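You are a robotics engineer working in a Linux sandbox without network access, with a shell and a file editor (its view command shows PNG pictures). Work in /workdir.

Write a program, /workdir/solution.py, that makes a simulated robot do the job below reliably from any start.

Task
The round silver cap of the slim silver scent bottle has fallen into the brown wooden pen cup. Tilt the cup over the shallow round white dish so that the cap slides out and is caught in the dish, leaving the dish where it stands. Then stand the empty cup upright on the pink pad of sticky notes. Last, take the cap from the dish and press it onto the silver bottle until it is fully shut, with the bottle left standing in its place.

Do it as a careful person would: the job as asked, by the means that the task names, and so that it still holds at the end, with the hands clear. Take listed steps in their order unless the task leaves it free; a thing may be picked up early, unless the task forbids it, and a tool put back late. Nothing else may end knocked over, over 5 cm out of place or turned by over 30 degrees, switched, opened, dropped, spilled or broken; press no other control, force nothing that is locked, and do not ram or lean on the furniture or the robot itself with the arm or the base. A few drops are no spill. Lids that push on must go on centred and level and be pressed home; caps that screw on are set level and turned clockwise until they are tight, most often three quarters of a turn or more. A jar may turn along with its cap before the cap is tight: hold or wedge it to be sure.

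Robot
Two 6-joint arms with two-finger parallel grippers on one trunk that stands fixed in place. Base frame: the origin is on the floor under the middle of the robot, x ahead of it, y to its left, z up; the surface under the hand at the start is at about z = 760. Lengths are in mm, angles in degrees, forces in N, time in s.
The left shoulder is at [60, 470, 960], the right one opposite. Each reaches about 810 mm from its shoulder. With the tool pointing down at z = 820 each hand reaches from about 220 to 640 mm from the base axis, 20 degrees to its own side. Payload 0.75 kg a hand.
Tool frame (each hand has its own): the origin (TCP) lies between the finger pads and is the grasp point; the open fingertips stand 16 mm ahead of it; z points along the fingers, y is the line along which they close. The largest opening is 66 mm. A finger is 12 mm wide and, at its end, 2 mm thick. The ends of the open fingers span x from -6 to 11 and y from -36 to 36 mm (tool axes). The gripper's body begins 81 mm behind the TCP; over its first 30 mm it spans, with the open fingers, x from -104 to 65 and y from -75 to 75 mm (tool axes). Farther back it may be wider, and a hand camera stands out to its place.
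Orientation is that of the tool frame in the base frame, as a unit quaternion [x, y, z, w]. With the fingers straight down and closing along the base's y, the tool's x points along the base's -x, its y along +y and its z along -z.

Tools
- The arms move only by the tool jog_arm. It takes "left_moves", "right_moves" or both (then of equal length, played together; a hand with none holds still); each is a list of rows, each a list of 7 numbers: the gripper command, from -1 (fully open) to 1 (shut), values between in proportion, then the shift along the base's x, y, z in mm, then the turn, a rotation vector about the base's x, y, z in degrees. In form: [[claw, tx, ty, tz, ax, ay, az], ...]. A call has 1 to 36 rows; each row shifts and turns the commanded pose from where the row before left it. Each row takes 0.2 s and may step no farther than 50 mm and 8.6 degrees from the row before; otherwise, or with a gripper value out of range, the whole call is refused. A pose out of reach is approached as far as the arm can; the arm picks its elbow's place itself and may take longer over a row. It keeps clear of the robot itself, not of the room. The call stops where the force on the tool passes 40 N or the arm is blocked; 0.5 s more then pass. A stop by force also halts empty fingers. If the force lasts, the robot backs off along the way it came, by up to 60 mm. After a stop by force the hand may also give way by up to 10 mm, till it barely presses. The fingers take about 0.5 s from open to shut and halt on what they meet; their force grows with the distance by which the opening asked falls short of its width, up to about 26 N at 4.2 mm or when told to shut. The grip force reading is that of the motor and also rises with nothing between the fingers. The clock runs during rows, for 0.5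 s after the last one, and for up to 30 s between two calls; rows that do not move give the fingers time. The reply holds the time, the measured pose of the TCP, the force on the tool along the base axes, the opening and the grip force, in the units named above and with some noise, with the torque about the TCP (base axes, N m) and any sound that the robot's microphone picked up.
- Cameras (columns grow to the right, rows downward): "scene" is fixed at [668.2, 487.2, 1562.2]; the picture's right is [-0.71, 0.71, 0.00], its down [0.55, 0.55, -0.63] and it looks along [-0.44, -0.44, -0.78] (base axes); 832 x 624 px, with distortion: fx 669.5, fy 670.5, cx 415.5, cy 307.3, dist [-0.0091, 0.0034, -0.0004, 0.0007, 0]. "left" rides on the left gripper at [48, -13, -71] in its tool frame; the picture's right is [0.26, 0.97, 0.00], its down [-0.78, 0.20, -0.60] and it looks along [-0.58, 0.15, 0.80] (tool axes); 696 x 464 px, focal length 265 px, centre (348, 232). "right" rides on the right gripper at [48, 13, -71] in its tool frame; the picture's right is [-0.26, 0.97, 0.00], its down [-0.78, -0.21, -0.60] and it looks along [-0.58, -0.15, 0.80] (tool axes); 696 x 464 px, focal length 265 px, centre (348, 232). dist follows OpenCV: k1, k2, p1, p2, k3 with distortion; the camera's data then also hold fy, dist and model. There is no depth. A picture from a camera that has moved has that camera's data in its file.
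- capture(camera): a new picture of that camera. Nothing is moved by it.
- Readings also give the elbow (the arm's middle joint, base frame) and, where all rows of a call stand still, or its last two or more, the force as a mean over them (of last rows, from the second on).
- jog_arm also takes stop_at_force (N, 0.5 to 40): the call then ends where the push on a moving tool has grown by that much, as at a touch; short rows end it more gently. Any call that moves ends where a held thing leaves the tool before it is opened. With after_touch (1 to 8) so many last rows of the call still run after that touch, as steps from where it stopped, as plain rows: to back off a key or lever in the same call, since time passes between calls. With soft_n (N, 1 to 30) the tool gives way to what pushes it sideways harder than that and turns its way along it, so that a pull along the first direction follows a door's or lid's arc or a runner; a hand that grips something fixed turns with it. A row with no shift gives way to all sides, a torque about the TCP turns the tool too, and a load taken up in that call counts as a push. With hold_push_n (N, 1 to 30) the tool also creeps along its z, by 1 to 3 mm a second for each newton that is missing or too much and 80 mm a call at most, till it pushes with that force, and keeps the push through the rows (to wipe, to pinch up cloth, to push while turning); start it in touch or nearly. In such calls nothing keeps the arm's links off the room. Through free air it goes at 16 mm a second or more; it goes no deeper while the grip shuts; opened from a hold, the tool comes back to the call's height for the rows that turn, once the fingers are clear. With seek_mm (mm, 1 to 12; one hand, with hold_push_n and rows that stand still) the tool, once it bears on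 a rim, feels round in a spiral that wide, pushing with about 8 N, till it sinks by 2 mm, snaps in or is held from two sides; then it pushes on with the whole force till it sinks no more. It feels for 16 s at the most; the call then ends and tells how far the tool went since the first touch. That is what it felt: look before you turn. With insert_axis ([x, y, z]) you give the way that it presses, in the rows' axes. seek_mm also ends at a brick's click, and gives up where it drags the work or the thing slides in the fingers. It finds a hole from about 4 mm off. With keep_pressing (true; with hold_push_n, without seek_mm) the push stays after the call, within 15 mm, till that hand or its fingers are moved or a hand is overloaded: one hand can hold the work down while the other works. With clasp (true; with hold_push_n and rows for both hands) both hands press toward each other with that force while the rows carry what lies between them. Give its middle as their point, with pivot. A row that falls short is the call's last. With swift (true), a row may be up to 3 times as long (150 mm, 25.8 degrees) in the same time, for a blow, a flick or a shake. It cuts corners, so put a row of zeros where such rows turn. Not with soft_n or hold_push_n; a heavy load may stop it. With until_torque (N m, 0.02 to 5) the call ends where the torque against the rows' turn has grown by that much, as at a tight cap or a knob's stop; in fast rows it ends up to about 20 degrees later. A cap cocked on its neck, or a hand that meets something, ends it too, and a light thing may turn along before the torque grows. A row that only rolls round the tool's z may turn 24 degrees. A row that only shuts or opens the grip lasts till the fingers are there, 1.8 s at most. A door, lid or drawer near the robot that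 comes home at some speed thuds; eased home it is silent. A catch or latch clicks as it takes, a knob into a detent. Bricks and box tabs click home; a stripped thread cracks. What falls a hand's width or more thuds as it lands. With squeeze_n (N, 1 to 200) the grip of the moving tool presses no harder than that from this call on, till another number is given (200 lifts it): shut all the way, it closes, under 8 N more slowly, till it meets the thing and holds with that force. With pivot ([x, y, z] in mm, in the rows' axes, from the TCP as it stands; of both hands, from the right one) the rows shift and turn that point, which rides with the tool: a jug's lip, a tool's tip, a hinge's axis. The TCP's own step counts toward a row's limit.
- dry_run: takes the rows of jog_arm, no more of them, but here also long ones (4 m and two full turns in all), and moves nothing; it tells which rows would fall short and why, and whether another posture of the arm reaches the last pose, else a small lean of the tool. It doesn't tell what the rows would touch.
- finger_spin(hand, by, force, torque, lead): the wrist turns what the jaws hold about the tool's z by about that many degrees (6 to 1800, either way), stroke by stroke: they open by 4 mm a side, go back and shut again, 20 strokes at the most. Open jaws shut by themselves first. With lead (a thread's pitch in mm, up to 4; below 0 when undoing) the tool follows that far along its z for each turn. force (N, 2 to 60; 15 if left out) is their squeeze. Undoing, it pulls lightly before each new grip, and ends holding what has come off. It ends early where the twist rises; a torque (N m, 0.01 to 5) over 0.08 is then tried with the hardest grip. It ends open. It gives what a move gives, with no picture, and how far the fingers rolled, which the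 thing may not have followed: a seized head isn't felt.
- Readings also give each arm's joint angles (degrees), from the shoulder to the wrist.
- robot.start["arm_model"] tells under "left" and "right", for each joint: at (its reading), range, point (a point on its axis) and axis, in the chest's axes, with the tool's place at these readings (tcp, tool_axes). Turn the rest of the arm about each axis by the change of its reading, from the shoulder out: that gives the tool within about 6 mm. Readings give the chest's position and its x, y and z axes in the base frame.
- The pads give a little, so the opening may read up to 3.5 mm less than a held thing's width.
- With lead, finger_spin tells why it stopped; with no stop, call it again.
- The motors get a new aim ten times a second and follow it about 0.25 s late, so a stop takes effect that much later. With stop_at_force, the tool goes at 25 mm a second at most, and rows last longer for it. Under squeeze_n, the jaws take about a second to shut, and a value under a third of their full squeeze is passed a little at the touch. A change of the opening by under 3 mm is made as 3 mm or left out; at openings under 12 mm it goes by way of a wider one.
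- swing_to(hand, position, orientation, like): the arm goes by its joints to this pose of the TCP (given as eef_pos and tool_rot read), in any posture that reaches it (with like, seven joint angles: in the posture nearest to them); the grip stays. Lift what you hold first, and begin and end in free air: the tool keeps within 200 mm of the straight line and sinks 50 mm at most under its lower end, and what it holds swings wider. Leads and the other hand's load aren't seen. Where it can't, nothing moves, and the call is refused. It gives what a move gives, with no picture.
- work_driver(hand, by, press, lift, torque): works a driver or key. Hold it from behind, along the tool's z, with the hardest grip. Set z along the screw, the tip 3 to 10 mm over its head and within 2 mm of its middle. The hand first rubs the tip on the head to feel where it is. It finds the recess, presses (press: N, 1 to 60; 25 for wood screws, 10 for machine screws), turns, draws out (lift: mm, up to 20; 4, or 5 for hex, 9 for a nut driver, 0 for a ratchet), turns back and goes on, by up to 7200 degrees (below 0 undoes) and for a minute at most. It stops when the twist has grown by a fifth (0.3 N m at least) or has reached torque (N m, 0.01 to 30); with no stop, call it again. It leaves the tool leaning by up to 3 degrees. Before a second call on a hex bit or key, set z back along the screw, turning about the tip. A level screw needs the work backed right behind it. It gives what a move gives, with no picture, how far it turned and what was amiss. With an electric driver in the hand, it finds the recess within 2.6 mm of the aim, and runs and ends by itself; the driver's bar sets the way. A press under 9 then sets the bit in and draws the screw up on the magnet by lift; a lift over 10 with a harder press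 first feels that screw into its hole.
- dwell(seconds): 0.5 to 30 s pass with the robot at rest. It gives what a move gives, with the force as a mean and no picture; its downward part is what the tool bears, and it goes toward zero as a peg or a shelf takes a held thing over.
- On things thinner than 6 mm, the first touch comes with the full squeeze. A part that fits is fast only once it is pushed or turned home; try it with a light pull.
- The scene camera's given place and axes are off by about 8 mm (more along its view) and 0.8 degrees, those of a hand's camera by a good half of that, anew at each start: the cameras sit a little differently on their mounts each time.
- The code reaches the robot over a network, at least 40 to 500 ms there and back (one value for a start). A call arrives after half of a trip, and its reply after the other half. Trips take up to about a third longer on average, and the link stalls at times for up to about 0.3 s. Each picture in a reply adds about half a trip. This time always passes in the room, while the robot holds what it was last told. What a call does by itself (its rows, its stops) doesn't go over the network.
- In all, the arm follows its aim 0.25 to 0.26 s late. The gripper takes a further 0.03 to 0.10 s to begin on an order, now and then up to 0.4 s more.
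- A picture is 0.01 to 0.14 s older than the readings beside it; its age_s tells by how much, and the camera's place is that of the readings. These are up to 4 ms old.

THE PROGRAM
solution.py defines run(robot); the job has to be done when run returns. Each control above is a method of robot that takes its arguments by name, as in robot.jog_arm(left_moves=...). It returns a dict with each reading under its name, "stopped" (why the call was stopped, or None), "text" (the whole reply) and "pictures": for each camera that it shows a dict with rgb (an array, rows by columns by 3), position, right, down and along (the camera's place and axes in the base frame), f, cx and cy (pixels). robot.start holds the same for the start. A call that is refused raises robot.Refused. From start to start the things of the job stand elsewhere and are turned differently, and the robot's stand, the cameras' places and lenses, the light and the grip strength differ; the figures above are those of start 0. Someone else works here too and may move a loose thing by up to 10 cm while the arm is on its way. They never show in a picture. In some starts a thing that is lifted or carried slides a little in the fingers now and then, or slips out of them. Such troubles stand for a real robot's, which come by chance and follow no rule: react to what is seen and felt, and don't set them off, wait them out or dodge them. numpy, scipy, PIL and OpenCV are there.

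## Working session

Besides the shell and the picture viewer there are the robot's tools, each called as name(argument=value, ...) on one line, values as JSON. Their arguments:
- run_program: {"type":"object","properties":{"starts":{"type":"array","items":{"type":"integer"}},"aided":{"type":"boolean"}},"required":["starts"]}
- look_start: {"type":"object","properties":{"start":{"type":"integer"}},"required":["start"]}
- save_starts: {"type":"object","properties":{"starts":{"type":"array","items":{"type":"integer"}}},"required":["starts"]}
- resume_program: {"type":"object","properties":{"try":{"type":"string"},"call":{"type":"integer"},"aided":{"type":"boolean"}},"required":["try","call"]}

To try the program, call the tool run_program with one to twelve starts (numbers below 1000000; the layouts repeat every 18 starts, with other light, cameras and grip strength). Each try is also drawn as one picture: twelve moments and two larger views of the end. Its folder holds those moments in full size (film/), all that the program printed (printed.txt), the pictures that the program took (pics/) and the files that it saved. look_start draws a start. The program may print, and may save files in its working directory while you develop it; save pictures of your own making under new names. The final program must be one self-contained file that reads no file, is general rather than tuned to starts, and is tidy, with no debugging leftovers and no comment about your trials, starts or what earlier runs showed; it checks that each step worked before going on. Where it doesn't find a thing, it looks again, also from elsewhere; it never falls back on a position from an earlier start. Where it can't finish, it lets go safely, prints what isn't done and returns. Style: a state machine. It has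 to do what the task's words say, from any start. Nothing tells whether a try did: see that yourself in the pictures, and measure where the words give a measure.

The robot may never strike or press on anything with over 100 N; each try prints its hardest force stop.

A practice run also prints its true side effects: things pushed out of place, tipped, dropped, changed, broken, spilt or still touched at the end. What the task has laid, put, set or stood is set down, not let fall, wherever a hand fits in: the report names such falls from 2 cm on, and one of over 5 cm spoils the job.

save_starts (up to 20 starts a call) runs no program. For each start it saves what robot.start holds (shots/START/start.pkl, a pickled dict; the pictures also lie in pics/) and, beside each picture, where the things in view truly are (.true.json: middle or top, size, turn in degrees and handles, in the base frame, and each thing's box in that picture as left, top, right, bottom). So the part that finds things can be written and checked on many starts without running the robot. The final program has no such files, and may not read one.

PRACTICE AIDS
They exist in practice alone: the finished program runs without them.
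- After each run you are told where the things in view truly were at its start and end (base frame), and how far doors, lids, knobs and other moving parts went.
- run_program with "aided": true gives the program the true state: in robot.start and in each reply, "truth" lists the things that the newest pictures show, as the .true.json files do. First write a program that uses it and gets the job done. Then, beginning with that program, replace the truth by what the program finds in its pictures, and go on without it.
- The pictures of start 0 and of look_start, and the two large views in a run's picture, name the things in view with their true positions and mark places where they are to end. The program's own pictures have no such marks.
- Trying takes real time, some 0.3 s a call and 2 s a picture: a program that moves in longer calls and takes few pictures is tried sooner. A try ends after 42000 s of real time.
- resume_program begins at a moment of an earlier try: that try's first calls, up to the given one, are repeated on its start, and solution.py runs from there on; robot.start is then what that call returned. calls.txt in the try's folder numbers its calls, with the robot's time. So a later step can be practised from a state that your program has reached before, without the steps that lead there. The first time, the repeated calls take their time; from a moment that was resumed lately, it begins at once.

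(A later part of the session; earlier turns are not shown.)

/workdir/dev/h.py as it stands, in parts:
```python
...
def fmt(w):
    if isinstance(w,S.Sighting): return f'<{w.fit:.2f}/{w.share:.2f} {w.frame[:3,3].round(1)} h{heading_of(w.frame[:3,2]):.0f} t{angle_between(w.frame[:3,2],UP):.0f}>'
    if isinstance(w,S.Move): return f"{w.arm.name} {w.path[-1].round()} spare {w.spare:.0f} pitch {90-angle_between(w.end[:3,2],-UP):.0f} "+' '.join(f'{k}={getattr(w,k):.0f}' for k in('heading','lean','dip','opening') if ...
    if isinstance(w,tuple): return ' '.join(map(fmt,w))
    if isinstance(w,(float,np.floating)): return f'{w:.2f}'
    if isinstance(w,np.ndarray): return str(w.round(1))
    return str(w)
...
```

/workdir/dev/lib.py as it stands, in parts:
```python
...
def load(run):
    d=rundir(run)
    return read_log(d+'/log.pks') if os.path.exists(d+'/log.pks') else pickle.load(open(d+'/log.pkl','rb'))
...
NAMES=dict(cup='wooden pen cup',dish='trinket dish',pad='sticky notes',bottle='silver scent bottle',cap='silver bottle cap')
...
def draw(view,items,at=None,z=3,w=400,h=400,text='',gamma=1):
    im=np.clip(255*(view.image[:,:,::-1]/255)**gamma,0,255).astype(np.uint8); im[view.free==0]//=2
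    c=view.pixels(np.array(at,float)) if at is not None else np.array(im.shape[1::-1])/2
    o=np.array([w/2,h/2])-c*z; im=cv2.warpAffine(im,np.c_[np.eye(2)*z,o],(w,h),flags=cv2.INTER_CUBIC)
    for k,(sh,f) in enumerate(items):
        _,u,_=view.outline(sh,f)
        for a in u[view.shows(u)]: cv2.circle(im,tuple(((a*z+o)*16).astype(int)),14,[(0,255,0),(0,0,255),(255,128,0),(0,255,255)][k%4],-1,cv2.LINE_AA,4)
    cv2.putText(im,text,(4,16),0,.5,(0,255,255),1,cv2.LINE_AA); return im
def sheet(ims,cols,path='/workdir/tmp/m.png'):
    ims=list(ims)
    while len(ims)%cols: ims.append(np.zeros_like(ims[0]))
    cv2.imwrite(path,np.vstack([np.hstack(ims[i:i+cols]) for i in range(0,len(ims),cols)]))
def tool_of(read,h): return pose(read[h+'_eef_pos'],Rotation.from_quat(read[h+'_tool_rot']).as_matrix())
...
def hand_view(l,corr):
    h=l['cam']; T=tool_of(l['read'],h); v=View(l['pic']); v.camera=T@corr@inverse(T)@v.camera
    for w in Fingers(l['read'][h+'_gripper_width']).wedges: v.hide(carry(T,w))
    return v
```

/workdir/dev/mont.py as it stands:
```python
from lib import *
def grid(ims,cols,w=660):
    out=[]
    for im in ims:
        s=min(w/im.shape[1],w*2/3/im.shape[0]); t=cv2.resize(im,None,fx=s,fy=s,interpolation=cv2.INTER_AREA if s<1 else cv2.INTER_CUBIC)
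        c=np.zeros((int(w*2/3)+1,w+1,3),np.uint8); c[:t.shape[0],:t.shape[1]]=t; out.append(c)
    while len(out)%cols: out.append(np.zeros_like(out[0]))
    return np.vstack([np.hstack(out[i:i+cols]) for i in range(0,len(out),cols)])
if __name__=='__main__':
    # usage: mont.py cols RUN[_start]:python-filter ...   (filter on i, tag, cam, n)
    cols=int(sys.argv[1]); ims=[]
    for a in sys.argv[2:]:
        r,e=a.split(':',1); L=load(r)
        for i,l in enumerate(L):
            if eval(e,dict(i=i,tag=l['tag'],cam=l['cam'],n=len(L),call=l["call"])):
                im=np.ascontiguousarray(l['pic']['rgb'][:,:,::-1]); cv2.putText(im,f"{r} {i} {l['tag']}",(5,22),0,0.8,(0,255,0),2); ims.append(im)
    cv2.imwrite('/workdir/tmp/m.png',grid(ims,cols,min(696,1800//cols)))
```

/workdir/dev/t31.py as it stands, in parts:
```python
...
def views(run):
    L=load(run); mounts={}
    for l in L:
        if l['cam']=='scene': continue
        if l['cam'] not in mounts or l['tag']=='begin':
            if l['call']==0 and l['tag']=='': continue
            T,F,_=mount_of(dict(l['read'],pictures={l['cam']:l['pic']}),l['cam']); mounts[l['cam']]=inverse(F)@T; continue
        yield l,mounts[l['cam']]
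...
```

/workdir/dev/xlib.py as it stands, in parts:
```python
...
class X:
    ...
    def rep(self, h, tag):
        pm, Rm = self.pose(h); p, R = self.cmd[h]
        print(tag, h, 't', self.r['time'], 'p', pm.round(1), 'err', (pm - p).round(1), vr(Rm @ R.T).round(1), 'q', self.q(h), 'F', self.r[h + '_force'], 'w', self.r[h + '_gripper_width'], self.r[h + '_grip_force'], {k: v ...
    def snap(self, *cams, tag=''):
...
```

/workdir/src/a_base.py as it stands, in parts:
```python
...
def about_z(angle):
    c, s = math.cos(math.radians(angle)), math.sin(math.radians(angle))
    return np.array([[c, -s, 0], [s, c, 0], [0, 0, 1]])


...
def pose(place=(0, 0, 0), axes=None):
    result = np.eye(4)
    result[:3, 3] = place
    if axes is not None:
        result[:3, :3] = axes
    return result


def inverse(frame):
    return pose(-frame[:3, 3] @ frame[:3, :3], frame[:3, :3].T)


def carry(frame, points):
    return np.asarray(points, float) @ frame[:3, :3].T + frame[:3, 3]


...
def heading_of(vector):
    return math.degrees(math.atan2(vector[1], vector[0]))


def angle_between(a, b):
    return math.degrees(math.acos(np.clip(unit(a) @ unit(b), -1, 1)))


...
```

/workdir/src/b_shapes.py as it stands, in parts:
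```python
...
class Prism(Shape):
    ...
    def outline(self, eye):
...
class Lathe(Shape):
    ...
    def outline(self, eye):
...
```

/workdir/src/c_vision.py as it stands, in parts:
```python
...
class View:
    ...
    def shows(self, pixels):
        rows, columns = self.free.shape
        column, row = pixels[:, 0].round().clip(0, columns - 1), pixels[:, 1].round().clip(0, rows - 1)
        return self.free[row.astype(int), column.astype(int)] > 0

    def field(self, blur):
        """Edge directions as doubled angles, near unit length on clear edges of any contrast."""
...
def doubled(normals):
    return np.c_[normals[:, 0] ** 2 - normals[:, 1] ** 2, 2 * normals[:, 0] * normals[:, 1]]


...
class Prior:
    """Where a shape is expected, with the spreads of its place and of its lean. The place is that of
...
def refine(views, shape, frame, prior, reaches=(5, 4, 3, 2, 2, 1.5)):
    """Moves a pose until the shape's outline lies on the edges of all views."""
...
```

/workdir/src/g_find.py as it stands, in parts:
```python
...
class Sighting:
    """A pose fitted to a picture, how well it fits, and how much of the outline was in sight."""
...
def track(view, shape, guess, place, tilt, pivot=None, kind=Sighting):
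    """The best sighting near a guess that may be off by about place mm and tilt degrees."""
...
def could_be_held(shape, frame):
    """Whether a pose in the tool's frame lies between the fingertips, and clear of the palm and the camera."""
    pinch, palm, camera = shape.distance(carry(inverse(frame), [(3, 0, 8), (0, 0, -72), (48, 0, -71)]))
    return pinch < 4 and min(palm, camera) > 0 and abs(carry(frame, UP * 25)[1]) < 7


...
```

run_program(starts=[23,32,34,25,41,50], aided=true)

```text
start 23: the program ran to its end; ended at 506 s after 298 calls; force stops 0; side effects: none; picture: runs/039_start23/film.png
truly, at the start (base frame, mm): wooden pen cup middle [479.0, 24.0, 812.0], turned -53.0 degrees; trinket dish middle [406.0, -117.0, 772.0], turned -71.0 degrees; sticky notes middle [458.0, 144.0, 765.0], turned -135.0 degrees; silver scent bottle middle [514.0, -184.0, 819.0], turned -45.0 degrees
truly, at the end (base frame, mm): wooden pen cup middle [461.0, 143.0, 822.0], turned -37.0 degrees; trinket dish middle [406.0, -117.0, 772.0], turned -71.0 degrees; sticky notes middle [458.0, 144.0, 765.0], turned -135.0 degrees; silver scent bottle middle [509.0, -183.0, 819.0], turned -55.0 degrees; silver bottle cap middle [509.0, -183.0, 886.0], turned 154.0 degrees
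truly, parts that move: kettle lid turns from 0 (shut) to 82 (open) degrees: -0 at the start, -0 to -0 on the way, -0 at the end; dial turns from 0 (shut) to 355 (open) degrees: 0 at the start, 0 to 0 on the way, 0 at the end
Setback in reach_bottle: the bottle is not where it was. Setback in reach_bottle: the bottle is not where it was. +++

start 32: the program ran to its end; ended at 257 s after 159 calls; force stops 0; side effects: none; picture: runs/039_start32/film.png
truly, at the start (base frame, mm): wooden pen cup middle [487.0, 248.0, 812.0], turned 91.0 degrees; trinket dish middle [471.0, 95.0, 772.0], turned 118.0 degrees; sticky notes middle [380.0, 324.0, 765.0], turned 115.0 degrees; silver scent bottle middle [424.0, -116.0, 819.0], turned -115.0 degrees; silver bottle cap middle [487.0, 248.0, 787.0], turned 91.0 degrees; mobile phone middle [575.0, 525.0, 765.0], turned 76.0 degrees; mug middle [645.0, -230.0, 807.0], turned -80.0 degrees; teaspoon middle [540.0, -270.0, 767.0], turned -78.0 degrees; power bank middle [565.0, 625.0, 771.0], turned 108.0 degrees; grey lead plug middle [691.0, 488.0, 763.0], turned 113.0 degrees; mug middle [715.0, -130.0, 807.0], turned -125.0 degrees; creased handkerchief middle [718.0, 197.0, 777.0], its own corners [[576.0, 335.0, 778.0], [578.0, 76.0, 780.0], [843.0, 70.0, 777.0], [841.0, 329.0, 781.0]], 100% lying open
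truly, at the end (base frame, mm): wooden pen cup middle [384.0, 321.0, 822.0], turned -20.0 degrees; trinket dish middle [471.0, 95.0, 772.0], turned 117.0 degrees; sticky notes middle [380.0, 324.0, 765.0], turned 115.0 degrees; silver scent bottle middle [424.0, -116.0, 819.0], turned -115.0 degrees; silver bottle cap middle [424.0, -116.0, 886.0], turned 163.0 degrees; spray bottle trigger middle [714.0, -524.0, 985.0], turned to -0.0 degrees (shut 0.0, open 20.0); sponge middle [590.0, -560.0, 776.0]; teaspoon middle [540.0, -270.0, 767.0], turned -78.0 degrees; lid middle [720.0, -410.0, 970.0], turned -90.0 degrees
truly, parts that move: dial turns from 0 (shut) to 355 (open) degrees: 0 at the start, 0 to 0 on the way, 0 at the end; kettle switch turns from 0 (shut) to 14 (open) degrees: 0 at the start, 0 to 0 on the way, 0 at the end; iron heat dial turns from 0 (shut) to 270 (open) degrees: 0 at the start, 0 to 0 on the way, 0 at the end; spray bottle trigger turns from 0 (shut) to 20 (open) degrees: -0 at the start, -0 to -0 on the way, -0 at the end; desk fan vanes turns from 0 (shut) to 180 (open) degrees: 0 at the start, 0 to 0 on the way, 0 at the end; kettle lid turns from 0 (shut) to 82 (open) degrees: -0 at the start, -0 to -0 on the way, -0 at the end; desk fan speed dial turns from 0 (shut) to 120 (open) degrees: 0 at the start, 0 to 0 on the way, 0 at the end
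+++

start 34: the program ran to its end; ended at 354 s after 162 calls; force stops 0; side effects: none; picture: runs/039_start34/film.png
truly, at the start (base frame, mm): wooden pen cup middle [341.0, 176.0, 812.0], turned -26.0 degrees; trinket dish middle [355.0, 47.0, 772.0], turned -10.0 degrees; sticky notes middle [302.0, 380.0, 765.0], turned 169.0 degrees; silver scent bottle middle [420.0, -135.0, 819.0], turned 121.0 degrees; silver bottle cap middle [341.0, 176.0, 787.0], turned -26.0 degrees; mug middle [595.0, -280.0, 807.0], turned -80.0 degrees; teaspoon middle [490.0, -320.0, 767.0], turned -78.0 degrees; mug middle [665.0, -180.0, 807.0], turned -125.0 degrees; mobile phone middle [525.0, 475.0, 765.0], turned 76.0 degrees
truly, at the end (base frame, mm): wooden pen cup middle [303.0, 377.0, 822.0], turned -38.0 degrees; trinket dish middle [355.0, 47.0, 772.0], turned -10.0 degrees; sticky notes middle [302.0, 380.0, 765.0], turned 169.0 degrees; silver scent bottle middle [421.0, -136.0, 819.0], turned 122.0 degrees; mobile phone middle [525.0, 475.0, 765.0], turned 76.0 degrees; lid middle [670.0, -460.0, 970.0], turned -90.0 degrees; power bank middle [515.0, 575.0, 771.0], turned 108.0 degrees; spray bottle trigger middle [664.0, -574.0, 985.0], turned to -0.0 degrees (shut 0.0, open 20.0); teaspoon middle [490.0, -320.0, 767.0], turned -78.0 degrees; silver bottle cap middle [421.0, -136.0, 886.0], turned 22.0 degrees; sponge middle [540.0, -610.0, 776.0]
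truly, parts that move: spray bottle trigger turns from 0 (shut) to 20 (open) degrees: -0 at the start, -0 to -0 on the way, -0 at the end; dial turns from 0 (shut) to 355 (open) degrees: 0 at the start, 0 to 0 on the way, 0 at the end; kettle switch turns from 0 (shut) to 14 (open) degrees: 0 at the start, 0 to 0 on the way, 0 at the end; kettle lid turns from 0 (shut) to 82 (open) degrees: -0 at the start, -0 to -0 on the way, -0 at the end
Setback in find_cap: the left arm has no free way. +++

start 25: the program ran to its end; ended at 250 s after 177 calls; force stops 0; side effects: none; picture: runs/039_start25/film.png
truly, at the start (base frame, mm): wooden pen cup middle [330.0, 295.0, 812.0], turned 45.0 degrees; trinket dish middle [375.0, 143.0, 772.0], turned -117.0 degrees; sticky notes middle [361.0, 501.0, 765.0], turned 121.0 degrees; silver scent bottle middle [456.0, -53.0, 819.0], turned 171.0 degrees; spray bottle trigger middle [664.0, -474.0, 985.0], turned to -0.0 degrees (shut 0.0, open 20.0); sponge middle [540.0, -510.0, 776.0]; lid middle [670.0, -360.0, 970.0], turned -90.0 degrees; spray bottle middle [670.0, -510.0, 895.0], turned -80.0 degrees; water bottle middle [670.0, -360.0, 866.0], turned -90.0 degrees; teaspoon middle [490.0, -220.0, 767.0], turned -78.0 degrees; mobile phone middle [525.0, 575.0, 765.0], turned 76.0 degrees; lid middle [705.0, -250.0, 913.0], turned 35.0 degrees; power bank middle [515.0, 675.0, 771.0], turned 108.0 degrees; grey lead plug middle [641.0, 538.0, 763.0], turned 113.0 degrees; desk fan vanes middle [825.0, -431.0, 1025.0], turned to 0.0 degrees (shut 0.0, open 180.0); mug middle [595.0, -180.0, 807.0], turned -80.0 degrees
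truly, at the end (base frame, mm): wooden pen cup middle [355.0, 484.0, 822.0], turned -176.0 degrees; trinket dish middle [375.0, 143.0, 772.0], turned -117.0 degrees; sticky notes middle [361.0, 501.0, 765.0], turned 121.0 degrees; silver scent bottle middle [455.0, -52.0, 819.0], turned 173.0 degrees; spray bottle trigger middle [664.0, -474.0, 985.0], turned to -0.0 degrees (shut 0.0, open 20.0); sponge middle [540.0, -510.0, 776.0]; mobile phone middle [525.0, 575.0, 765.0], turned 76.0 degrees; lid middle [670.0, -360.0, 970.0], turned -90.0 degrees; power bank middle [515.0, 675.0, 771.0], turned 108.0 degrees; teaspoon middle [490.0, -220.0, 767.0], turned -78.0 degrees
truly, parts that move: spray bottle trigger turns from 0 (shut) to 20 (open) degrees: -0 at the start, -0 to -0 on the way, -0 at the end; desk fan vanes turns from 0 (shut) to 180 (open) degrees: 0 at the start, 0 to 0 on the way, 0 at the end; kitchen scale tare button slides from 0 (shut) to 2 (open) mm: -0 at the start, -0 to -0 on the way, -0 at the end; dial turns from 0 (shut) to 355 (open) degrees: 0 at the start, 0 to 0 on the way, 0 at the end; kettle switch turns from 0 (shut) to 14 (open) degrees: 0 at the start, 0 to 0 on the way, 0 at the end
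+++

start 41: the program ran to its end; ended at 595 s after 298 calls; force stops 4, the hardest at 40 N; side effects: chrome scent/cap tipped; wood cup tipped; picture: runs/039_start41/film.png
truly, at the start (base frame, mm): wooden pen cup middle [479.0, 24.0, 812.0], turned -53.0 degrees; trinket dish middle [406.0, -117.0, 772.0], turned -71.0 degrees; sticky notes middle [458.0, 144.0, 765.0], turned -135.0 degrees; silver scent bottle middle [514.0, -184.0, 819.0], turned -45.0 degrees; silver bottle cap middle [479.0, 24.0, 787.0], turned -53.0 degrees; mobile phone middle [625.0, 275.0, 765.0], turned 76.0 degrees
truly, at the end (base frame, mm): wooden pen cup middle [495.0, 71.0, 791.0], turned -162.0 degrees; trinket dish middle [406.0, -117.0, 772.0], turned -71.0 degrees; sticky notes middle [437.0, 144.0, 765.0], turned -136.0 degrees; silver scent bottle middle [514.0, -184.0, 819.0], turned -45.0 degrees; teaspoon middle [590.0, -520.0, 767.0], turned -78.0 degrees
Setback in stand_cup: the left arm was stopped in a small step. Setback in stand_cup: the pad is not where it was. Setback in stand_cup: the pad is not where it was. Setback in stand_cup: the left arm was stopped in a small step. Setback in stand_cup: the left arm was stopped in a small step. Setback in stand_cup: the pad is not where it was. Setback in stand_cup: the left arm was stopped in a small step. Setback in stand_cup: the pad is not where it was. Setback in stand_cup: the pad is not where it was. Setback in stand_cup: the pad is not where it was. Setback in stand_cup: the pad is not where it was. Setback in stand_cup: the pad is not where it was. Giving up: reach_pad has been tried too often. Not done: Not done: Not done:

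start 50: the program ran to its end; ended at 995 s after 517 calls; force stops 0; side effects: chrome scent/cap tipped; picture: runs/039_start50/film.png
truly, at the start (base frame, mm): wooden pen cup middle [487.0, 248.0, 812.0], turned 91.0 degrees; trinket dish middle [471.0, 95.0, 772.0], turned 117.0 degrees; sticky notes middle [380.0, 324.0, 765.0], turned 115.0 degrees; silver scent bottle middle [424.0, -116.0, 819.0], turned -115.0 degrees; silver bottle cap middle [487.0, 248.0, 787.0], turned 91.0 degrees
truly, at the end (base frame, mm): wooden pen cup middle [380.0, 324.0, 822.0], turned -12.0 degrees; trinket dish middle [473.0, 94.0, 772.0], turned 119.0 degrees; sticky notes middle [380.0, 324.0, 765.0], turned 115.0 degrees; silver scent bottle middle [424.0, -116.0, 819.0], turned -115.0 degrees; sponge middle [590.0, -560.0, 776.0]; teaspoon middle [540.0, -270.0, 767.0], turned -78.0 degrees; spray bottle trigger middle [714.0, -524.0, 985.0], turned to -0.0 degrees (shut 0.0, open 20.0); lid middle [720.0, -410.0, 970.0], turned -90.0 degrees
truly, parts that move: dial turns from 0 (shut) to 355 (open) degrees: 0 at the start, 0 to 0 on the way, 0 at the end; kettle switch turns from 0 (shut) to 14 (open) degrees: 0 at the start, 0 to 0 on the way, 0 at the end; iron heat dial turns from 0 (shut) to 270 (open) degrees: 0 at the start, 0 to 0 on the way, 0 at the end; spray bottle trigger turns from 0 (shut) to 20 (open) degrees: -0 at the start, -0 to -0 on the way, -0 at the end; desk fan vanes turns from 0 (shut) to 180 (open) degrees: 0 at the start, 0 to 0 on the way, 0 at the end; desk fan speed dial turns from 0 (shut) to 120 (open) degrees: 0 at the start, 0 to 0 on the way, 0 at the end; kettle lid turns from 0 (shut) to 82 (open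) degrees: -0 at the start, -0 to -0 on the way, -0 at the end
Setback in reach_bottle: the right arm has no free way. Setback in hook_cap: the left arm cannot make a straight move. Setback in hook_cap: the left arm cannot make a straight move. Giving up: reach_bottle has been tried too often. ++Not done:
```

```bash
cd /workdir; python3 dev/sm.py 39_23 39_50 | cut -c1-3000; head -60 runs/039_start41/dbg.txt | tail -52 | cut -c1-200
```

```text
039_start23: [r e67. s8 p33] TAKE_CUP@10 (cup1.10 load1.14) [r e121. s4 p-8] (load1.19) POUR@29 <thud@39> (load1.15) g0.97 [r e80. s1 p33] (load1.16) [l e94. s8 p33] TAKE_CUP@68 (cup1.12 load1.17) [l e122. s11 p33] STAND_CUP@84 SLID7/3@89 (load1.18 pad1.13 stood1.21) FIND_CAP@96 [r e96. s42 p85] (dish0.79 cap0.56) [r e75. s-0 p74] TAKE_CAP@103 (cap0.58 load0.72) [r e118. s58 p11] (load0.67 bottle0.36) !!Setback in reach_bottle: the bottle is not where it was. RECOVER@122 [r e117. s57 p11] SLID7/4@131 (load0.61 bottle0.35) !!Setback in reach_bottle: the bottle is not where it was. RECOVER@131 [r e124. s55 p7] SLID4/5@140 (load0.63 bottle0.74) POST_WATCHER@140 [l e77. s29 p40] (post0.61) (load0.56 bottle0.19) [r e118. s52 p14] (load0.60 bottle0.75) POST_WATCHER@148 [l e63. s35 p40] (post0.57) (load0.60 bottle0.80 cross0.45) HOOK_CAP@154 (load0.54 bottle0.23 cross0.32) hk-7.2 [ 4. 2. 111.] t19 b1 [r e74. s47 p78] PRESS_CAP@190 (capped0.83) PRESS_CAP@243 (capped0.81)

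039_start50: [l e103. s8 p33] TAKE_CUP@10 (cup1.17 load1.26) [l e103. s4 p-8] SLID5/3@26 (load1.27) [l e102. s4 p-11] (load1.25) POUR@29 <thud@40> SLID7/5@44 (load1.22) g0.92 [l e139. s5 p31] STAND_CUP@50 SLID5/12@51 <pped@57> (load1.16 pad1.16 stood1.22) FIND_CAP@60 [l e70. s42 p85] (dish0.90 cap0.50) [l e63. s0 p78] TAKE_CAP@66 (cap0.62 load0.61) [l e79. s56 p11] (load0.60 bottle0.49) POST_WATCHER@87 [r e114. s21 p40] (post0.61) (load0.61 bottle0.77 cross0.36) HOOK_CAP@96 (load0.56 bottle0.91 cross0.45) hk3.1 [ 2. -5. 122.] t16 b0 (load0.65 bottle0.98 cross0.45) [l e80. s56 p10] (load0.61 bottle0.72) POST_WATCHER@132 [r e130. s7 p40] (post0.58) (load0.66 bottle0.89 cross0.61) HOOK_CAP@140 (load0.62 bottle0.72 cross0.63) hk0.5 [ -2. -8. 120.] t16 b0 (load0.69 bottle0.82 cross0.65) [l e80. s57 p10] !!Setback in reach_bottle: the right arm has no free way. RECOVER@167 [l e80. s57 p10] SLID7/15@182 (load0.78 bottle0.73) POST_WATCHER@182 [r e135. s27 p40] (post0.53) (load0.78 bottle0.74 cross0.38) HOOK_CAP@192 !!Setback in hook_cap: the left arm cannot make a straight move. RECOVER@192 [l e74. s65 p26] SLID14/3@206 (load0.73 bottle0.78) POST_WATCHER@206 [r e114. s10 p40] (post0.67) (load0.65 bottle0.82 cross0.47) HOOK_CAP@215 !!Setback in hook_cap: the left arm cannot make a straight move. RECOVER@215 LAY_CAP@225 [l e89. s7 p64] (load0.49 dish0.88) FIND_CAP@235 [l e73. s42 p85] (dish0.93 cap0.78) [l e77. s2 p76] TAKE_CAP@239 (cap0.58 load0.80) [l e78. s53 p10] (load0.61 bottle0.54) POST_WATCHER@255 [r e114. s18 p40] (post0.71) (load0.65 bottle0.84 cross0.39) HOOK_CAP@264 (load0.65 bottle0.92 cross0.53) hk5.6 [ 6. -3. 125.] t15 b0 (load0.62 bottle0.93 cross0.59) [l e79. s55 p9] (load0.62 bottle0.68) POST_WATCHER@296 [r e135. s27 p40] (post0.55) (load0.68 bottle0.84 cross0.60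) HOOK_CAP@304 (load0.67 bottle0.80 cross0.63) hk5.6 [ -1. -8. 124.] t16 b0 (load0.68 bottle0.93 cross0.67) [l e79. s54 p9] SLID5/5@332 (load0.59 bottle0.69) POST_WATCHER@332 [r e135. s27 p40] (post0.58) (load0.76 bottle0.80 cross0.49) HOOK_CAP@340 (load0.65 bottle0.85 cross0.53) hk-1. [ -2. -8. 118.] t18 b0 (load0.71 bottle0.82 cross0.59) [l e78. s58 p13] (load0.63 bottle0.70) POST_WATCHER@372 [r e114. s19 p40] (post0.67) (load0.62 bottle0.85 cross0.34) HOOK_CAP@381 (load0.55 bottle0.84 cross0.50) hk8.9 [ 5. -3. 127.] t18 b0 (load0.60 bottle1.00 cross0.48) [l e77. s61 p18] (load0.63 bottle0.72) POST_WATCHER@407 [r e114. s18 p40] (post0.64) (load0.59 bottle0.86 cross0.43) HOOK_CAP@416 (load0.57 bottle0.83 cross0.51) hk-3.6 [ 4. -2. 113.] t19 b1 (load0.67 bottle0.84 cross0.47) [l e76. s61 p20] (load0.65 bottle0.69) POST_WATCHER@451 [r e114. s15 p40] (post0.67) (load0.66 bottle0.81 cross0.41) HOOK_CAP@460 (load0.77 bottle0.73 cross0.50) hk7.2 [ 8. -5. 124.] t23 b0 (load0.74 bottle0.92 cross0.48) !!Giving up: reach_bottle has been tried too often. [l e83. s5 p68] (load0.67 dish0.84) !!Not done: pressing the cap home on the bottle

5 find bottle <0.68/1.00 [ 537.9 -169.7  757.8] h-165 t1> <0.36/1.00 [498.5 -77.9 760.2] h-37 t0> | 
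-- reach_cup 5 8.8
5 plan left [ 59.  56.  68. 109. -54. -69.] spare 8 pitch 33  | 
10 moved [] | cup [479.0, 24.0, 812.0] t0 dish [406.0, -117.0, 772.0] t0 pad [458.0, 144.0, 765.0] t0 bottle [514.0, -184.0, 819.0] t0 cap [479.0, 24.0, 787.0] t0
-- take_cup 10 24.4
11 cup <1.28/0.80 [475.6  18.6 772. ] h-144 t4> [-27.2 -19.6  12. ] [ 2.7 -3.6 -2.1] | cup [479.0, 24.0, 812.0] t0
14 cup <1.25/1.00 [475.7  18.5 772.5] h-145 t5> [ 0.1 -0.1  0.5] [ 0.2 -0.4 -0.4] | cup [479.0, 24.0, 812.0] t0
16 cup <1.03/1.00 [475.   19.7 770.8] h-141 t5> [-0.7  1.2 -1.7] [0.1 0.3 0.5] | cup [479.0, 24.0, 812.0] t0
19 cup <1.29/0.65 [474.2  20.7 769.2] h-138 t5> [-0.8  1.  -1.6] [0.1 0.3 0. ] | cup [479.0, 24.0, 812.0] t0
24 load <1.31/0.49 [472.9  23.  783.5] h-132 t4> [ 0.3  0.2 -0.5] [-0.   0.2 -0.1] 55.40 | cup [478.0, 26.0, 827.0] t1
-- reach_dish 24 41.0
24 plan left [ 57.  57.  72. 156.  49.   8.] spare 4 pitch -8  | 
28 load <0.29/0.80 [ 307.8 -223.1  841.6] h28 t47> [14.3 -0.3 12.1] [ 0.7 15.2  1.7] 57.30 | cup [337.0, -189.0, 873.0] t95
29 moved [] | cup [337.0, -189.0, 873.0] t95 dish [406.0, -117.0, 772.0] t0 pad [458.0, 144.0, 765.0] t0 bottle [514.0, -184.0, 819.0] t0 cap [351.0, -206.0, 862.0] t103
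-- pour 29 51.0
32 tilt 90 | cup [336.0, -195.0, 862.0] t78 cap [343.0, -213.0, 848.0] t83 dish [406.0, -117.0, 772.0] t0
37 tilt 130 | cup [398.0, -183.0, 909.0] t59 cap [410.0, -195.0, 887.0] t64 dish [406.0, -117.0, 772.0] t0
41 tilt 153 | cup [416.0, -145.0, 954.0] t78 cap [425.0, -164.0, 937.0] t84 dish [406.0, -117.0, 772.0] t0
43 load <0.29/0.81 [ 307.4 -216.7  866.4] h17 t48> [12.7 -1.8  7.2] [ 2.1 19.3  1.5] 57.30 | cup [335.0, -190.0, 896.0] t91
-- check_dish 43 98.8
   [REFUSED swing_to it found no way there; nothing moved [ 41.6  28.2   0.  103.7  35.   -6.4 -21.8] ]
   [REFUSED swing_to it found no way there; nothing moved [ 38.7  25.9   0.  108.1  22.7  -9.4 -13.8] ]
   [REFUSED swing_to it found no way there; nothing moved [ 35.7  23.6   0.  112.5  10.4 -12.5  -5.7] ]
48 moved [] | cup [477.0, 247.0, 825.0] t84 dish [406.0, -117.0, 772.0] t0 pad [458.0, 144.0, 765.0] t0 bottle [514.0, -184.0, 819.0] t0 cap [492.0, 236.0, 810.0] t90
48 glitter 0.53 | cap [492.0, 236.0, 810.0] t90 dish [406.0, -117.0, 772.0] t0
-- reach_dish 48 110.1
48 plan left [ 57.  57.  72. 156.  49.   8.] spare 4 pitch -8  | 
   [REFUSED swing_to it found no way there; nothing moved [ 51.2  37.    0.   90.7  88.7   6.7 -62.1] ]
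   [REFUSED swing_to it found no way there; nothing moved [ 53.8  39.2   0.   87.  101.1   9.7 -70.7] ]
   [REFUSED swing_to it found no way there; nothing moved [ 56.4  41.4   0.   83.2 113.4  12.7 -79.3] ]
53 load <0.34/0.83 [ 317.4 -220.4  852.3] h14 t47> [ 7.6 -2.1  5.1] [ 0.8 26.6  1.9] 56.00 | cup [340.0, -191.0, 875.0] t99
54 moved [] | cup [340.0, -191.0, 875.0] t99 dish [406.0, -117.0, 772.0] t0 pad [458.0, 144.0, 765.0] t0 bottle [514.0, -184.0, 819.0] t0 cap [349.0, -198.0, 864.0] t107
-- pour 54 122.2
58 tilt 90 | cup [335.0, -194.0, 864.0] t77 cap [334.0, -205.0, 851.0] t83 dish [406.0, -117.0, 772.0] t0
63 tilt 130 | cup [395.0, -179.0, 917.0] t52 cap [397.0, -194.0, 894.0] t54 dish [406.0, -117.0, 772.0] t0
67 tilt 153 | cup [414.0, -140.0, 960.0] t70 cap [423.0, -156.0, 940.0] t76 dish [406.0, -117.0, 772.0] t0
69 load <0.35/0.81 [ 313.6 -208.8  870.5] h11 t49> [6.2 1.5 1.1] [ 0.1 23.8  0.2] 55.00 | cup [330.0, -183.0, 895.0] t97
-- check_dish 69 171.1
   [REFUSED swing_to it found no way there; nothing moved [ 41.5  28.2   0.  103.8  35.   -6.2 -21.9] ]
   [REFUSED swing_to it found no way there; nothing moved [ 38.6  25.9   0.  108.2  22.7  -9.2 -13.9] ]
   [REFUSED swing_to it found no way there; nothing moved [ 35.7  23.6   0.  112.6  10.4 -12.3  -5.8] ]
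74 moved [] | cup [473.0, 250.0, 824.0] t88 dish [406.0, -117.0, 772.0] t0 pad [458.0, 144.0, 765.0] t0 bottle [514.0, -184.0, 819.0] t0 cap [488.0, 239.0, 811.0] t95
74 glitter 0.53 | cap [488.0, 239.0, 811.0] t95 dish [406.0, -117.0, 772.0] t0
-- reach_dish 74 182.8
74 plan left [ 57.  57.  72. 156.  49.   8.] spare 4 pitch -8  | 
   [REFUSED swing_to it found no way there; nothing moved [ 57.   38.5   0.   81.3 107.1   7.3 -71.7] ]
   [REFUSED swing_to it found no way there; nothing moved [ 59.9  40.1   0.   77.  119.3  10.6 -79.7] ]
   [REFUSED swing_to it found no way there; nothing moved [ 62.8  41.6   0.   72.7 131.5  14.  -87.7] ]
79 load <0.33/0.73 [ 309.1 -226.6  850. ] h34 t47> [15.3  1.6 12.5] [ 0.5 11.4  1.2] 55.00 | cup [332.0, -187.0, 882.0] t101
80 moved [] | cup [332.0, -187.0, 882.0] t101 dish [406.0, -117.0, 772.0] t0 pad [458.0, 144.0, 765.0] t0 bottle [514.0, -184.0, 819.0] t0 cap [346.0, -201.0, 873.0] t108
-- pour 80 194.2
84 tilt 90 | cup [331.0, -191.0, 864.0] t78 cap [344.0, -196.0, 850.0] t83 dish [406.0, -117.0, 772.0] t0
```

```bash
cd /workdir; for s in 25 32 34; do sed -n '/-- reach_pad/,/stood/p' runs/039_start$s/dbg.txt | grep -v -E 'load|moved' | cut -c1-170; done
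```

```text
-- reach_pad 47 93.2
47 plan left [ 27.  26. 138. 103. -60. -19.] spare 11 pitch 32 heading=67 lean=0 | 
-- stand_cup 49 94.3
50 pad <1.32/0.66 [347.8 490.6 762.2] h122 t3> | pad [361.0, 501.0, 765.0] t0 cup [436.0, 427.0, 861.0] t1
54 pad <0.76/0.27 [354.2 491.8 768.2] h89 t2> | pad [361.0, 501.0, 765.0] t0 cup [356.0, 485.0, 847.0] t2
59 pad <0.49/0.42 [352.8 495.3 764.7] h91 t2> | pad [361.0, 501.0, 765.0] t0 cup [357.0, 484.0, 836.0] t3
   [call 60 jog_arm stopped in row 3 (left hand): the force on the tool changed by as much as was asked; the commanded pose now lies on the row's line, as far along as th
60 down [-3.   1.4 12.7] [1.9, 0.1, -8.9] | cup [355.0, 485.0, 828.0] t2 pad [361.0, 501.0, 765.0] t0 cap [370.0, 153.0, 780.0] t90
63 stood <1.12/1.00 [339.7 491.8 767.7] h-1 t1> [-6.3  5.1 -4.2] 2.87 | cup [355.0, 484.0, 822.0] t0 pad [361.0, 501.0, 765.0] t0
-- reach_pad 46 99.6
46 plan left [ -3.  25. 139. -83. -54.  19.] spare 11 pitch 33 heading=-69 lean=0 | 
-- stand_cup 48 100.8
49 pad <1.32/0.41 [395.9 326.  760.4] h-2 t2> | pad [380.0, 324.0, 765.0] t0 cup [428.0, 385.0, 860.0] t2
52 pad <1.16/0.25 [393.7 324.8 758.1] h0 t2> | pad [380.0, 324.0, 765.0] t0 cup [385.0, 318.0, 846.0] t1
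55 pad <1.28/0.27 [393.9 325.3 758. ] h1 t3> | pad [380.0, 324.0, 765.0] t0 cup [386.0, 318.0, 836.0] t0
   [call 56 jog_arm stopped in row 2 (left hand): the force on the tool changed by as much as was asked; the commanded pose now lies on the row's line, as far along as th
56 down [ 0.5  0.6 19.1] [-1.8, -0.9, -4.6] | cup [385.0, 318.0, 833.0] t0 pad [380.0, 324.0, 765.0] t0 cap [476.0, 109.0, 780.0] t90
59 stood <1.19/1.00 [401.  330.7 768.1] h6 t2> [ 6.5  1.7 -2.1] 0.50 | cup [384.0, 321.0, 822.0] t0 pad [380.0, 324.0, 765.0] t0
-- reach_pad 48 131.1
48 plan left [ -18.   28.  135. -119.  -64.   17.] spare 9 pitch 33 heading=-93 lean=0 | 
-- stand_cup 50 133.3
51 pad <1.28/0.70 [315.8 374.4 768.8] h83 t2> | pad [302.0, 380.0, 765.0] t0 cup [388.0, 408.0, 852.0] t16
54 pad <0.70/0.52 [314.  378.7 763.6] h39 t2> | pad [302.0, 380.0, 765.0] t0 cup [301.0, 370.0, 850.0] t1
57 pad <1.02/0.87 [316.1 384.6 762.5] h51 t2> | pad [302.0, 380.0, 765.0] t0 cup [300.0, 374.0, 832.0] t1
   [call 58 jog_arm stopped in row 6 (left hand): the force on the tool changed by as much as was asked; the commanded pose now lies on the row's line, as far along as th
58 down [-0.2 -1.2 10.3] [3.4, -0.3, 1.6] | cup [302.0, 377.0, 823.0] t0 pad [302.0, 380.0, 765.0] t0 cap [352.0, 64.0, 781.0] t91
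61 stood <1.16/1.00 [323.7 383.7 777.1] h81 t2> [-0.6 -7.4  4.7] 1.17 | cup [303.0, 377.0, 822.0] t0 pad [302.0, 380.0, 765.0] t0
```

```bash
cd /workdir/dev; sed -n 20,32p ../runs/039_start41/calls.txt; python3 mont.py 3 "39_41:call in (19,24,28,29,32,43)"
```

```text
20 37.0 s jog_arm
21 38.0 s jog_arm
22 39.6 s jog_arm
23 41.0 s jog_arm
24 41.3 s capture
25 47.1 s jog_arm
26 48.5 s swing_to
27 51.0 s jog_arm
28 51.2 s capture
29 52.2 s capture
30 54.4 s jog_arm
31 56.4 s jog_arm
32 56.6 s capture
```

View /workdir/tmp/m.png

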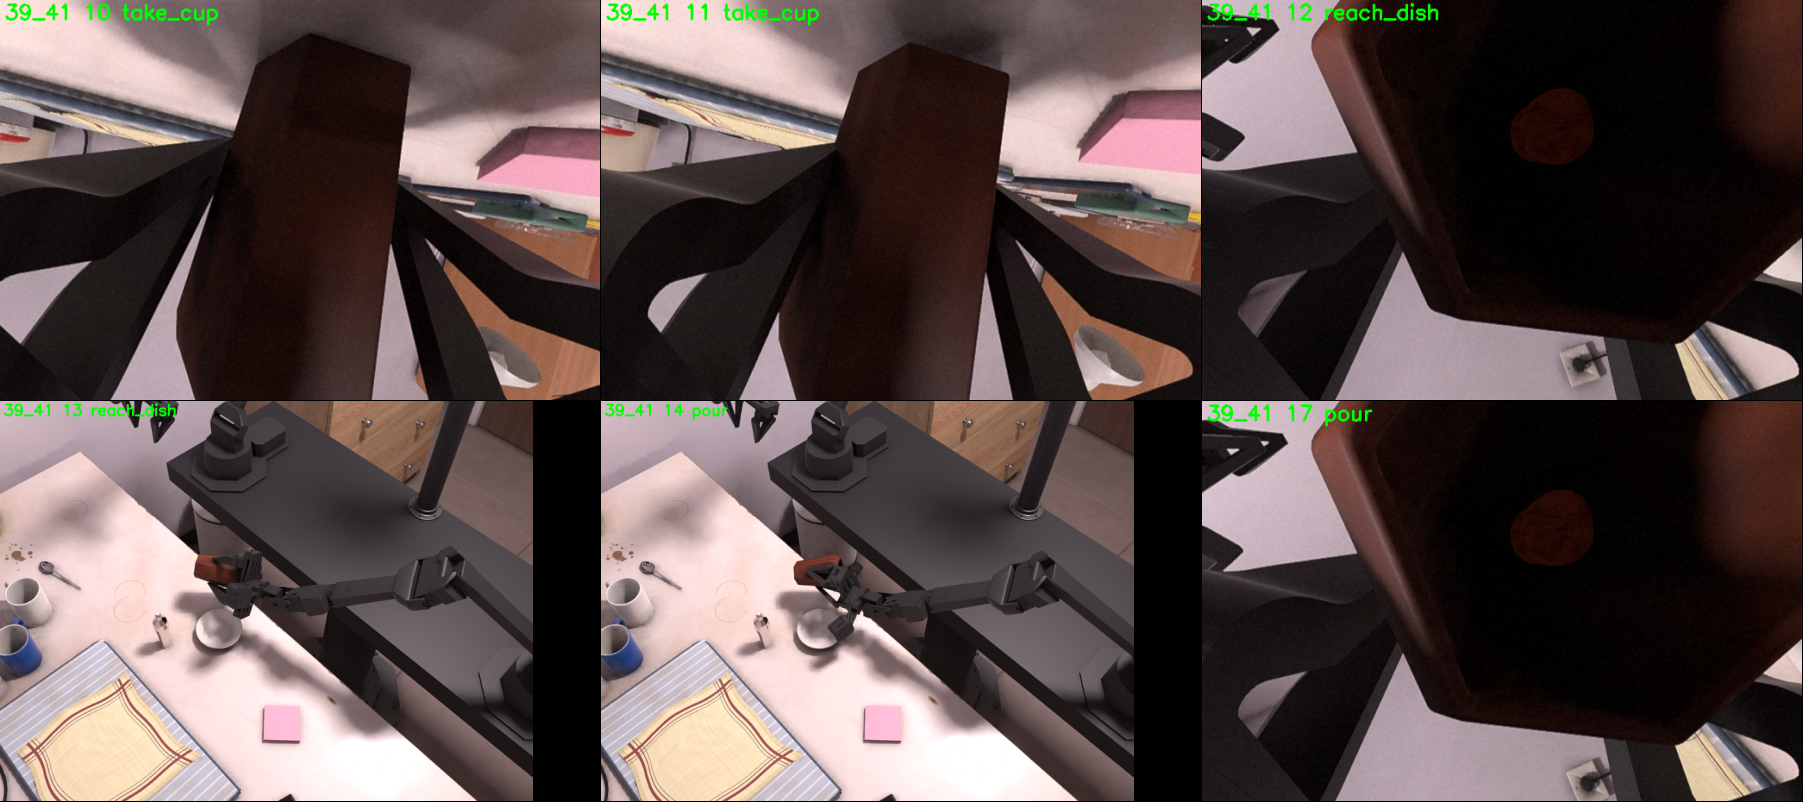

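```bash
cd /workdir; for d in runs/03[5-9]*; do awk -v d=${d:5} '/^-- /{st=$2} /find_cap/{exit} / load </{ if(match($0,/> \[.*\] \[.*\] [0-9.]+/)){s=substr($0,RSTART+2,RLENGTH-2); gsub(/[\[\]]/," ",s); n=split(s,a," "); if(!f){f=1; printf "\n%s w%.1f:", d,a[7]} else if (a[1]^2+a[3]^2>9|| a[5]^2>9) {c++; if(c<4) printf " %s(%.0f,%.0f,%.0f,r%.0f w%.1f)",substr(st,1,7),a[1],a[2],a[3],a[5],a[7]}}}' $d/dbg.txt; done; echo; grep -l -i -E 'corner|flats' old/*/*.py dev/*.py | head; cd dev; cat > t48.py <<'E'
from t31 import *
ims=[]
for l,m in views('39_41'):
    if l['call'] in(19,24):
        v=hand_view(l,m); T=tool_of(l['read'],l['cam']); g=inverse(pose(UP*34-aim(0,33)@[3,0,4],aim(0,33)))
        for yaw in (0,30):
            s=track(v,CUP,T@g@pose(axes=about_z(yaw)),3,3); f=inverse(T)@s.frame; print(s.fit,heading_of((inverse(f))[:3,2]),l['read']['left_grip_force'])
        ims.append(draw(v,[(CUP,s.frame)],None,1,696,464,gamma=.5))
sheet(ims,2)
for r in sorted(glob.glob('/workdir/runs/03[5-9]*')):
    L=load(r.split('/')[-1].replace('start','')); l=[x for x in L if x['tag']=='reach_dish' and x['cam']!='scene'][0]; print(r[-8:],l['read'][l['cam']+'_grip_force'],end='; ')
E
python3 t48.py
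```

```text
035_start10 w54.7:
035_start2 w55.6:
035_start6 w55.5: pour(-4,-1,-4,r3 w54.4)
035_start8 w55.0: reach_d(3,5,-33,r25 w52.2) reach_d(-26,-1,-20,r41 w52.0) reach_d(-1,7,14,r-8 w52.0)
036_start0 w55.4: pour(-4,0,-5,r5 w54.3) stand_c(-7,-0,-4,r-4 w52.1)
036_start2 w55.6:
036_start6 w57.7: pour(-4,0,-3,r-2 w56.2)
036_start8 w55.2: reach_d(-3,-1,-0,r-2 w54.5) stand_c(-4,-0,-2,r-1 w53.6)
037_start11 w55.5: stand_c(-7,-1,-2,r-4 w53.8)
037_start12 w55.8:
037_start17 w62.9:
037_start2 w55.6:
037_start3 w55.7: reach_d(-4,0,0,r-4 w55.0) pour(-6,-0,-3,r-1 w53.6) stand_c(-3,0,-1,r-2 w52.9)
038_start19 w55.9: stand_c(-4,1,-1,r-4 w53.8)
038_start22 w55.1:
038_start23 w55.2: pour(-6,1,-3,r1 w54.0)
038_start25 w55.5:
038_start27 w55.2:
038_start31 w55.6: stand_c(-14,0,-2,r-9 w52.7)
038_start32 w55.7:
038_start33 w55.6:
038_start34 w55.4: pour(-6,1,-3,r-1 w54.3) stand_c(-3,0,-3,r1 w52.9) stand_c(-2,-1,-5,r12 w52.1)
039_start23 w55.5: pour(-4,1,-2,r-1 w54.6) stand_c(-7,1,-2,r-3 w53.7)
039_start25 w55.1:
039_start32 w55.7:
039_start34 w55.4: pour(-11,-1,-6,r0 w52.9) stand_c(-2,-0,-5,r13 w52.1)
039_start41 w55.4: reach_d(14,-0,12,r15 w57.3) pour(13,-2,7,r19 w57.3) reach_d(8,-2,5,r27 w56.0)
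039_start50 w55.4: reach_d(-5,-1,-1,r-3 w54.3) pour(-5,-0,-7,r5 w52.6) stand_c(-3,0,-5,r12 w52.1)
old/src1/b_shapes.py
old/src1/c_vision.py
old/src1/e_room.py
old/src1/f_plans.py
old/src2/b_shapes.py
old/src2/c_vision.py
old/src2/e_room.py
old/src2/f_plans.py
old/src3/b_shapes.py
old/src3/c_vision.py
1.2871371655812511 0.9846580534909939 0.1
0.8280487242289293 -12.59817006363527 0.1
1.3070937884350975 -0.05573669913378835 25.0
0.7039327011861576 -48.37102230329289 25.0
_start10 33.7; 5_start2 21.4; 5_start6 22.9; 5_start8 30.8; 6_start0 26.2; 6_start2 21.0; 6_start6 22.0; 6_start8 30.8; _start11 33.4; _start12 32.6; _start17 31.4; 7_start2 20.7; 7_start3 19.0; _start19 29.7; _start22 32.2; _start23 32.9; _start25 33.2; _start27 33.1; _start31 24.8; _start32 28.2; _start33 22.1; _start34 33.0; _start23 32.8; _start25 33.1; _start32 27.7; _start34 33.6; _start41 21.5; _start50 28.5; 
```

View /workdir/tmp/m.png

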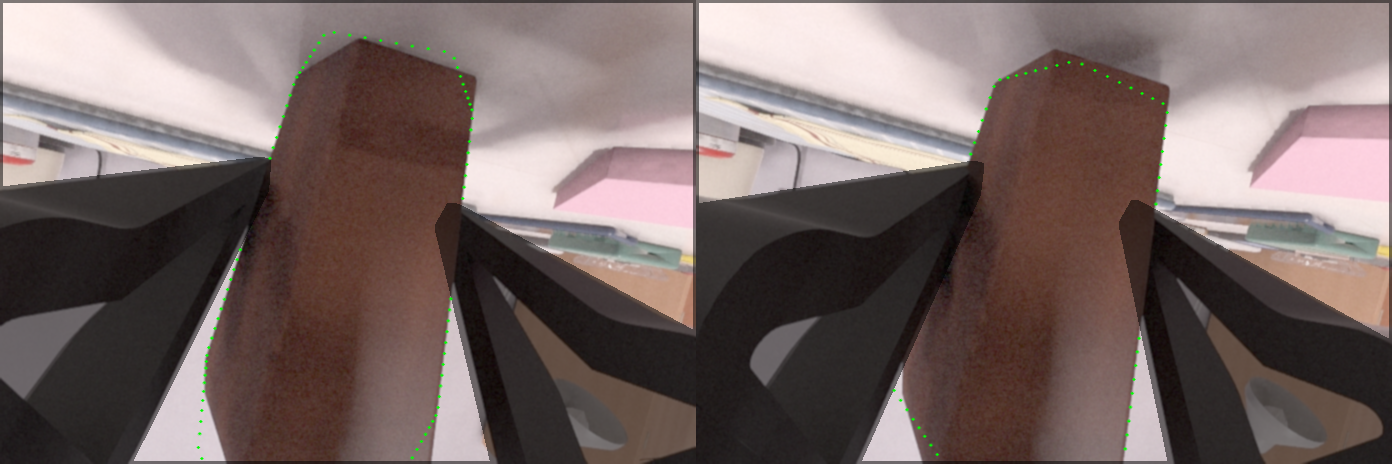

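```bash
cd /workdir/dev; cat > t49.py <<'E'
from t31 import *
import h
def closeness(view,shape,frame,blur):
    _,pixels,normals=view.outline(shape,frame); seen=view.shows(pixels)
    if seen.sum()<12: return 0
    s=cv2.remap(view.field(blur),pixels[seen][None].astype(np.float32),None,cv2.INTER_LINEAR)[0]
    return float((s*doubled(normals[seen])).sum(1).mean()*math.sqrt(seen.mean()))
ims=[]
for run,calls in(('39_41',(28,43,79)),('35_8',(25,27,32))):
  for l,m in views(run):
    if l['call'] in calls:
        v=hand_view(l,m); T=tool_of(l['read'],l['cam']); t=time.time(); c=[x for x in l['truth'] if x['name']==NAMES['cup']]
        seeds=[inverse(pose(UP*ht+[off,0,0]-aim(0,p)@[3,0,6],aim(0,p))) for p in range(-40,150,5) for ht in range(8,60,6) for off in(-15,-10,-5,0,5,10,15)]
        seeds=[T@s for s in seeds if could_be_held(CUP,s)]; n=len(seeds)
        seeds.sort(key=lambda s:-closeness(v,CUP,s,5))
        F=[Sighting(v,CUP,refine([v],CUP,s,Prior(s,4,4),(16,12,8,5,3,2,1.5))) for s in seeds[:40]]; F.sort(key=lambda s:-s.merit)
        print(run,l['call'],n,round(time.time()-t,1),c and c[0]['tilt'])
        for s in F[:3]: f=inverse(s.frame)@T; print('   ',h.fmt(s),carry(f,[3,0,6]),round(90-angle_between(f[:3,2],-UP)),could_be_held(CUP,inverse(f)))
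        ims.append(draw(v,[(CUP,F[0].frame)],None,.85,600,400,gamma=.5))
sheet(ims,3)
E
python3 t49.py
```

```text
39_41 28 1976 0.9 95
    <1.12/0.33 [ 349.2 -231.6  865.5] h127 t95> [16.42 -3.13 38.61] 62 True
    <0.86/0.40 [ 351.7 -234.7  868.5] h126 t96> [14.06 -1.74 43.05] 63 True
    <0.82/0.42 [ 347.3 -236.7  864.2] h123 t93> [17.6  -1.38 42.91] 67 True
39_41 43 1976 0.9 91
    <1.08/0.35 [ 349.7 -231.6  885.5] h126 t91> [16.02 -2.71 38.18] 62 True
    <0.89/0.40 [ 349.3 -236.4  887.4] h122 t91> [15.25 -0.41 42.6 ] 65 True
    <0.88/0.40 [ 351.7 -236.3  889.4] h123 t92> [13.39 -0.45 43.51] 63 True
39_41 79 1976 0.9 101
    <0.78/0.68 [ 326.  -171.6  891.8] h-28 t61> [23.61  2.41 13.69] -30 True
    <0.75/0.63 [ 308.3 -163.3  878.1] h-28 t61> [21.28  1.01 37.44] -30 True
    <1.20/0.24 [ 354.9 -230.4  884.7] h131 t100> [ 9.84 -1.52 38.06] 56 True
35_8 25 1976 0.9 56
    <1.36/0.29 [372.1  29.2 857.8] h33 t53> [-4.72  0.67 19.28] 51 True
    <0.95/0.58 [379.5   7.2 855.6] h81 t70> [-1.53 -0.49 37.06] 84 True
    <1.34/0.29 [372.3  29.5 858.1] h34 t53> [-4.3   0.85 18.88] 52 True
35_8 27 1976 0.9 50
    <1.20/0.30 [394.2  18.4 856.6] h66 t47> [-3.76  0.13 18.37] 51 True
    <1.18/0.28 [394.6  18.3 856.8] h68 t47> [-3.79  0.29 18.2 ] 52 True
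    <0.97/0.38 [394.1  16.8 855.4] h62 t48> [-5.41 -0.46 19.94] 48 True
35_8 32 1976 0.9 47
    <1.37/0.33 [509.4 104.1 838.8] h-160 t49> [-7.44  0.67 19.1 ] 54 True
    <1.37/0.33 [509.5 104.1 838.8] h-160 t49> [-7.47  0.66 19.13] 54 True
    <1.36/0.32 [510.2 104.1 838.5] h-159 t48> [-8.15  0.39 19.74] 53 True
```

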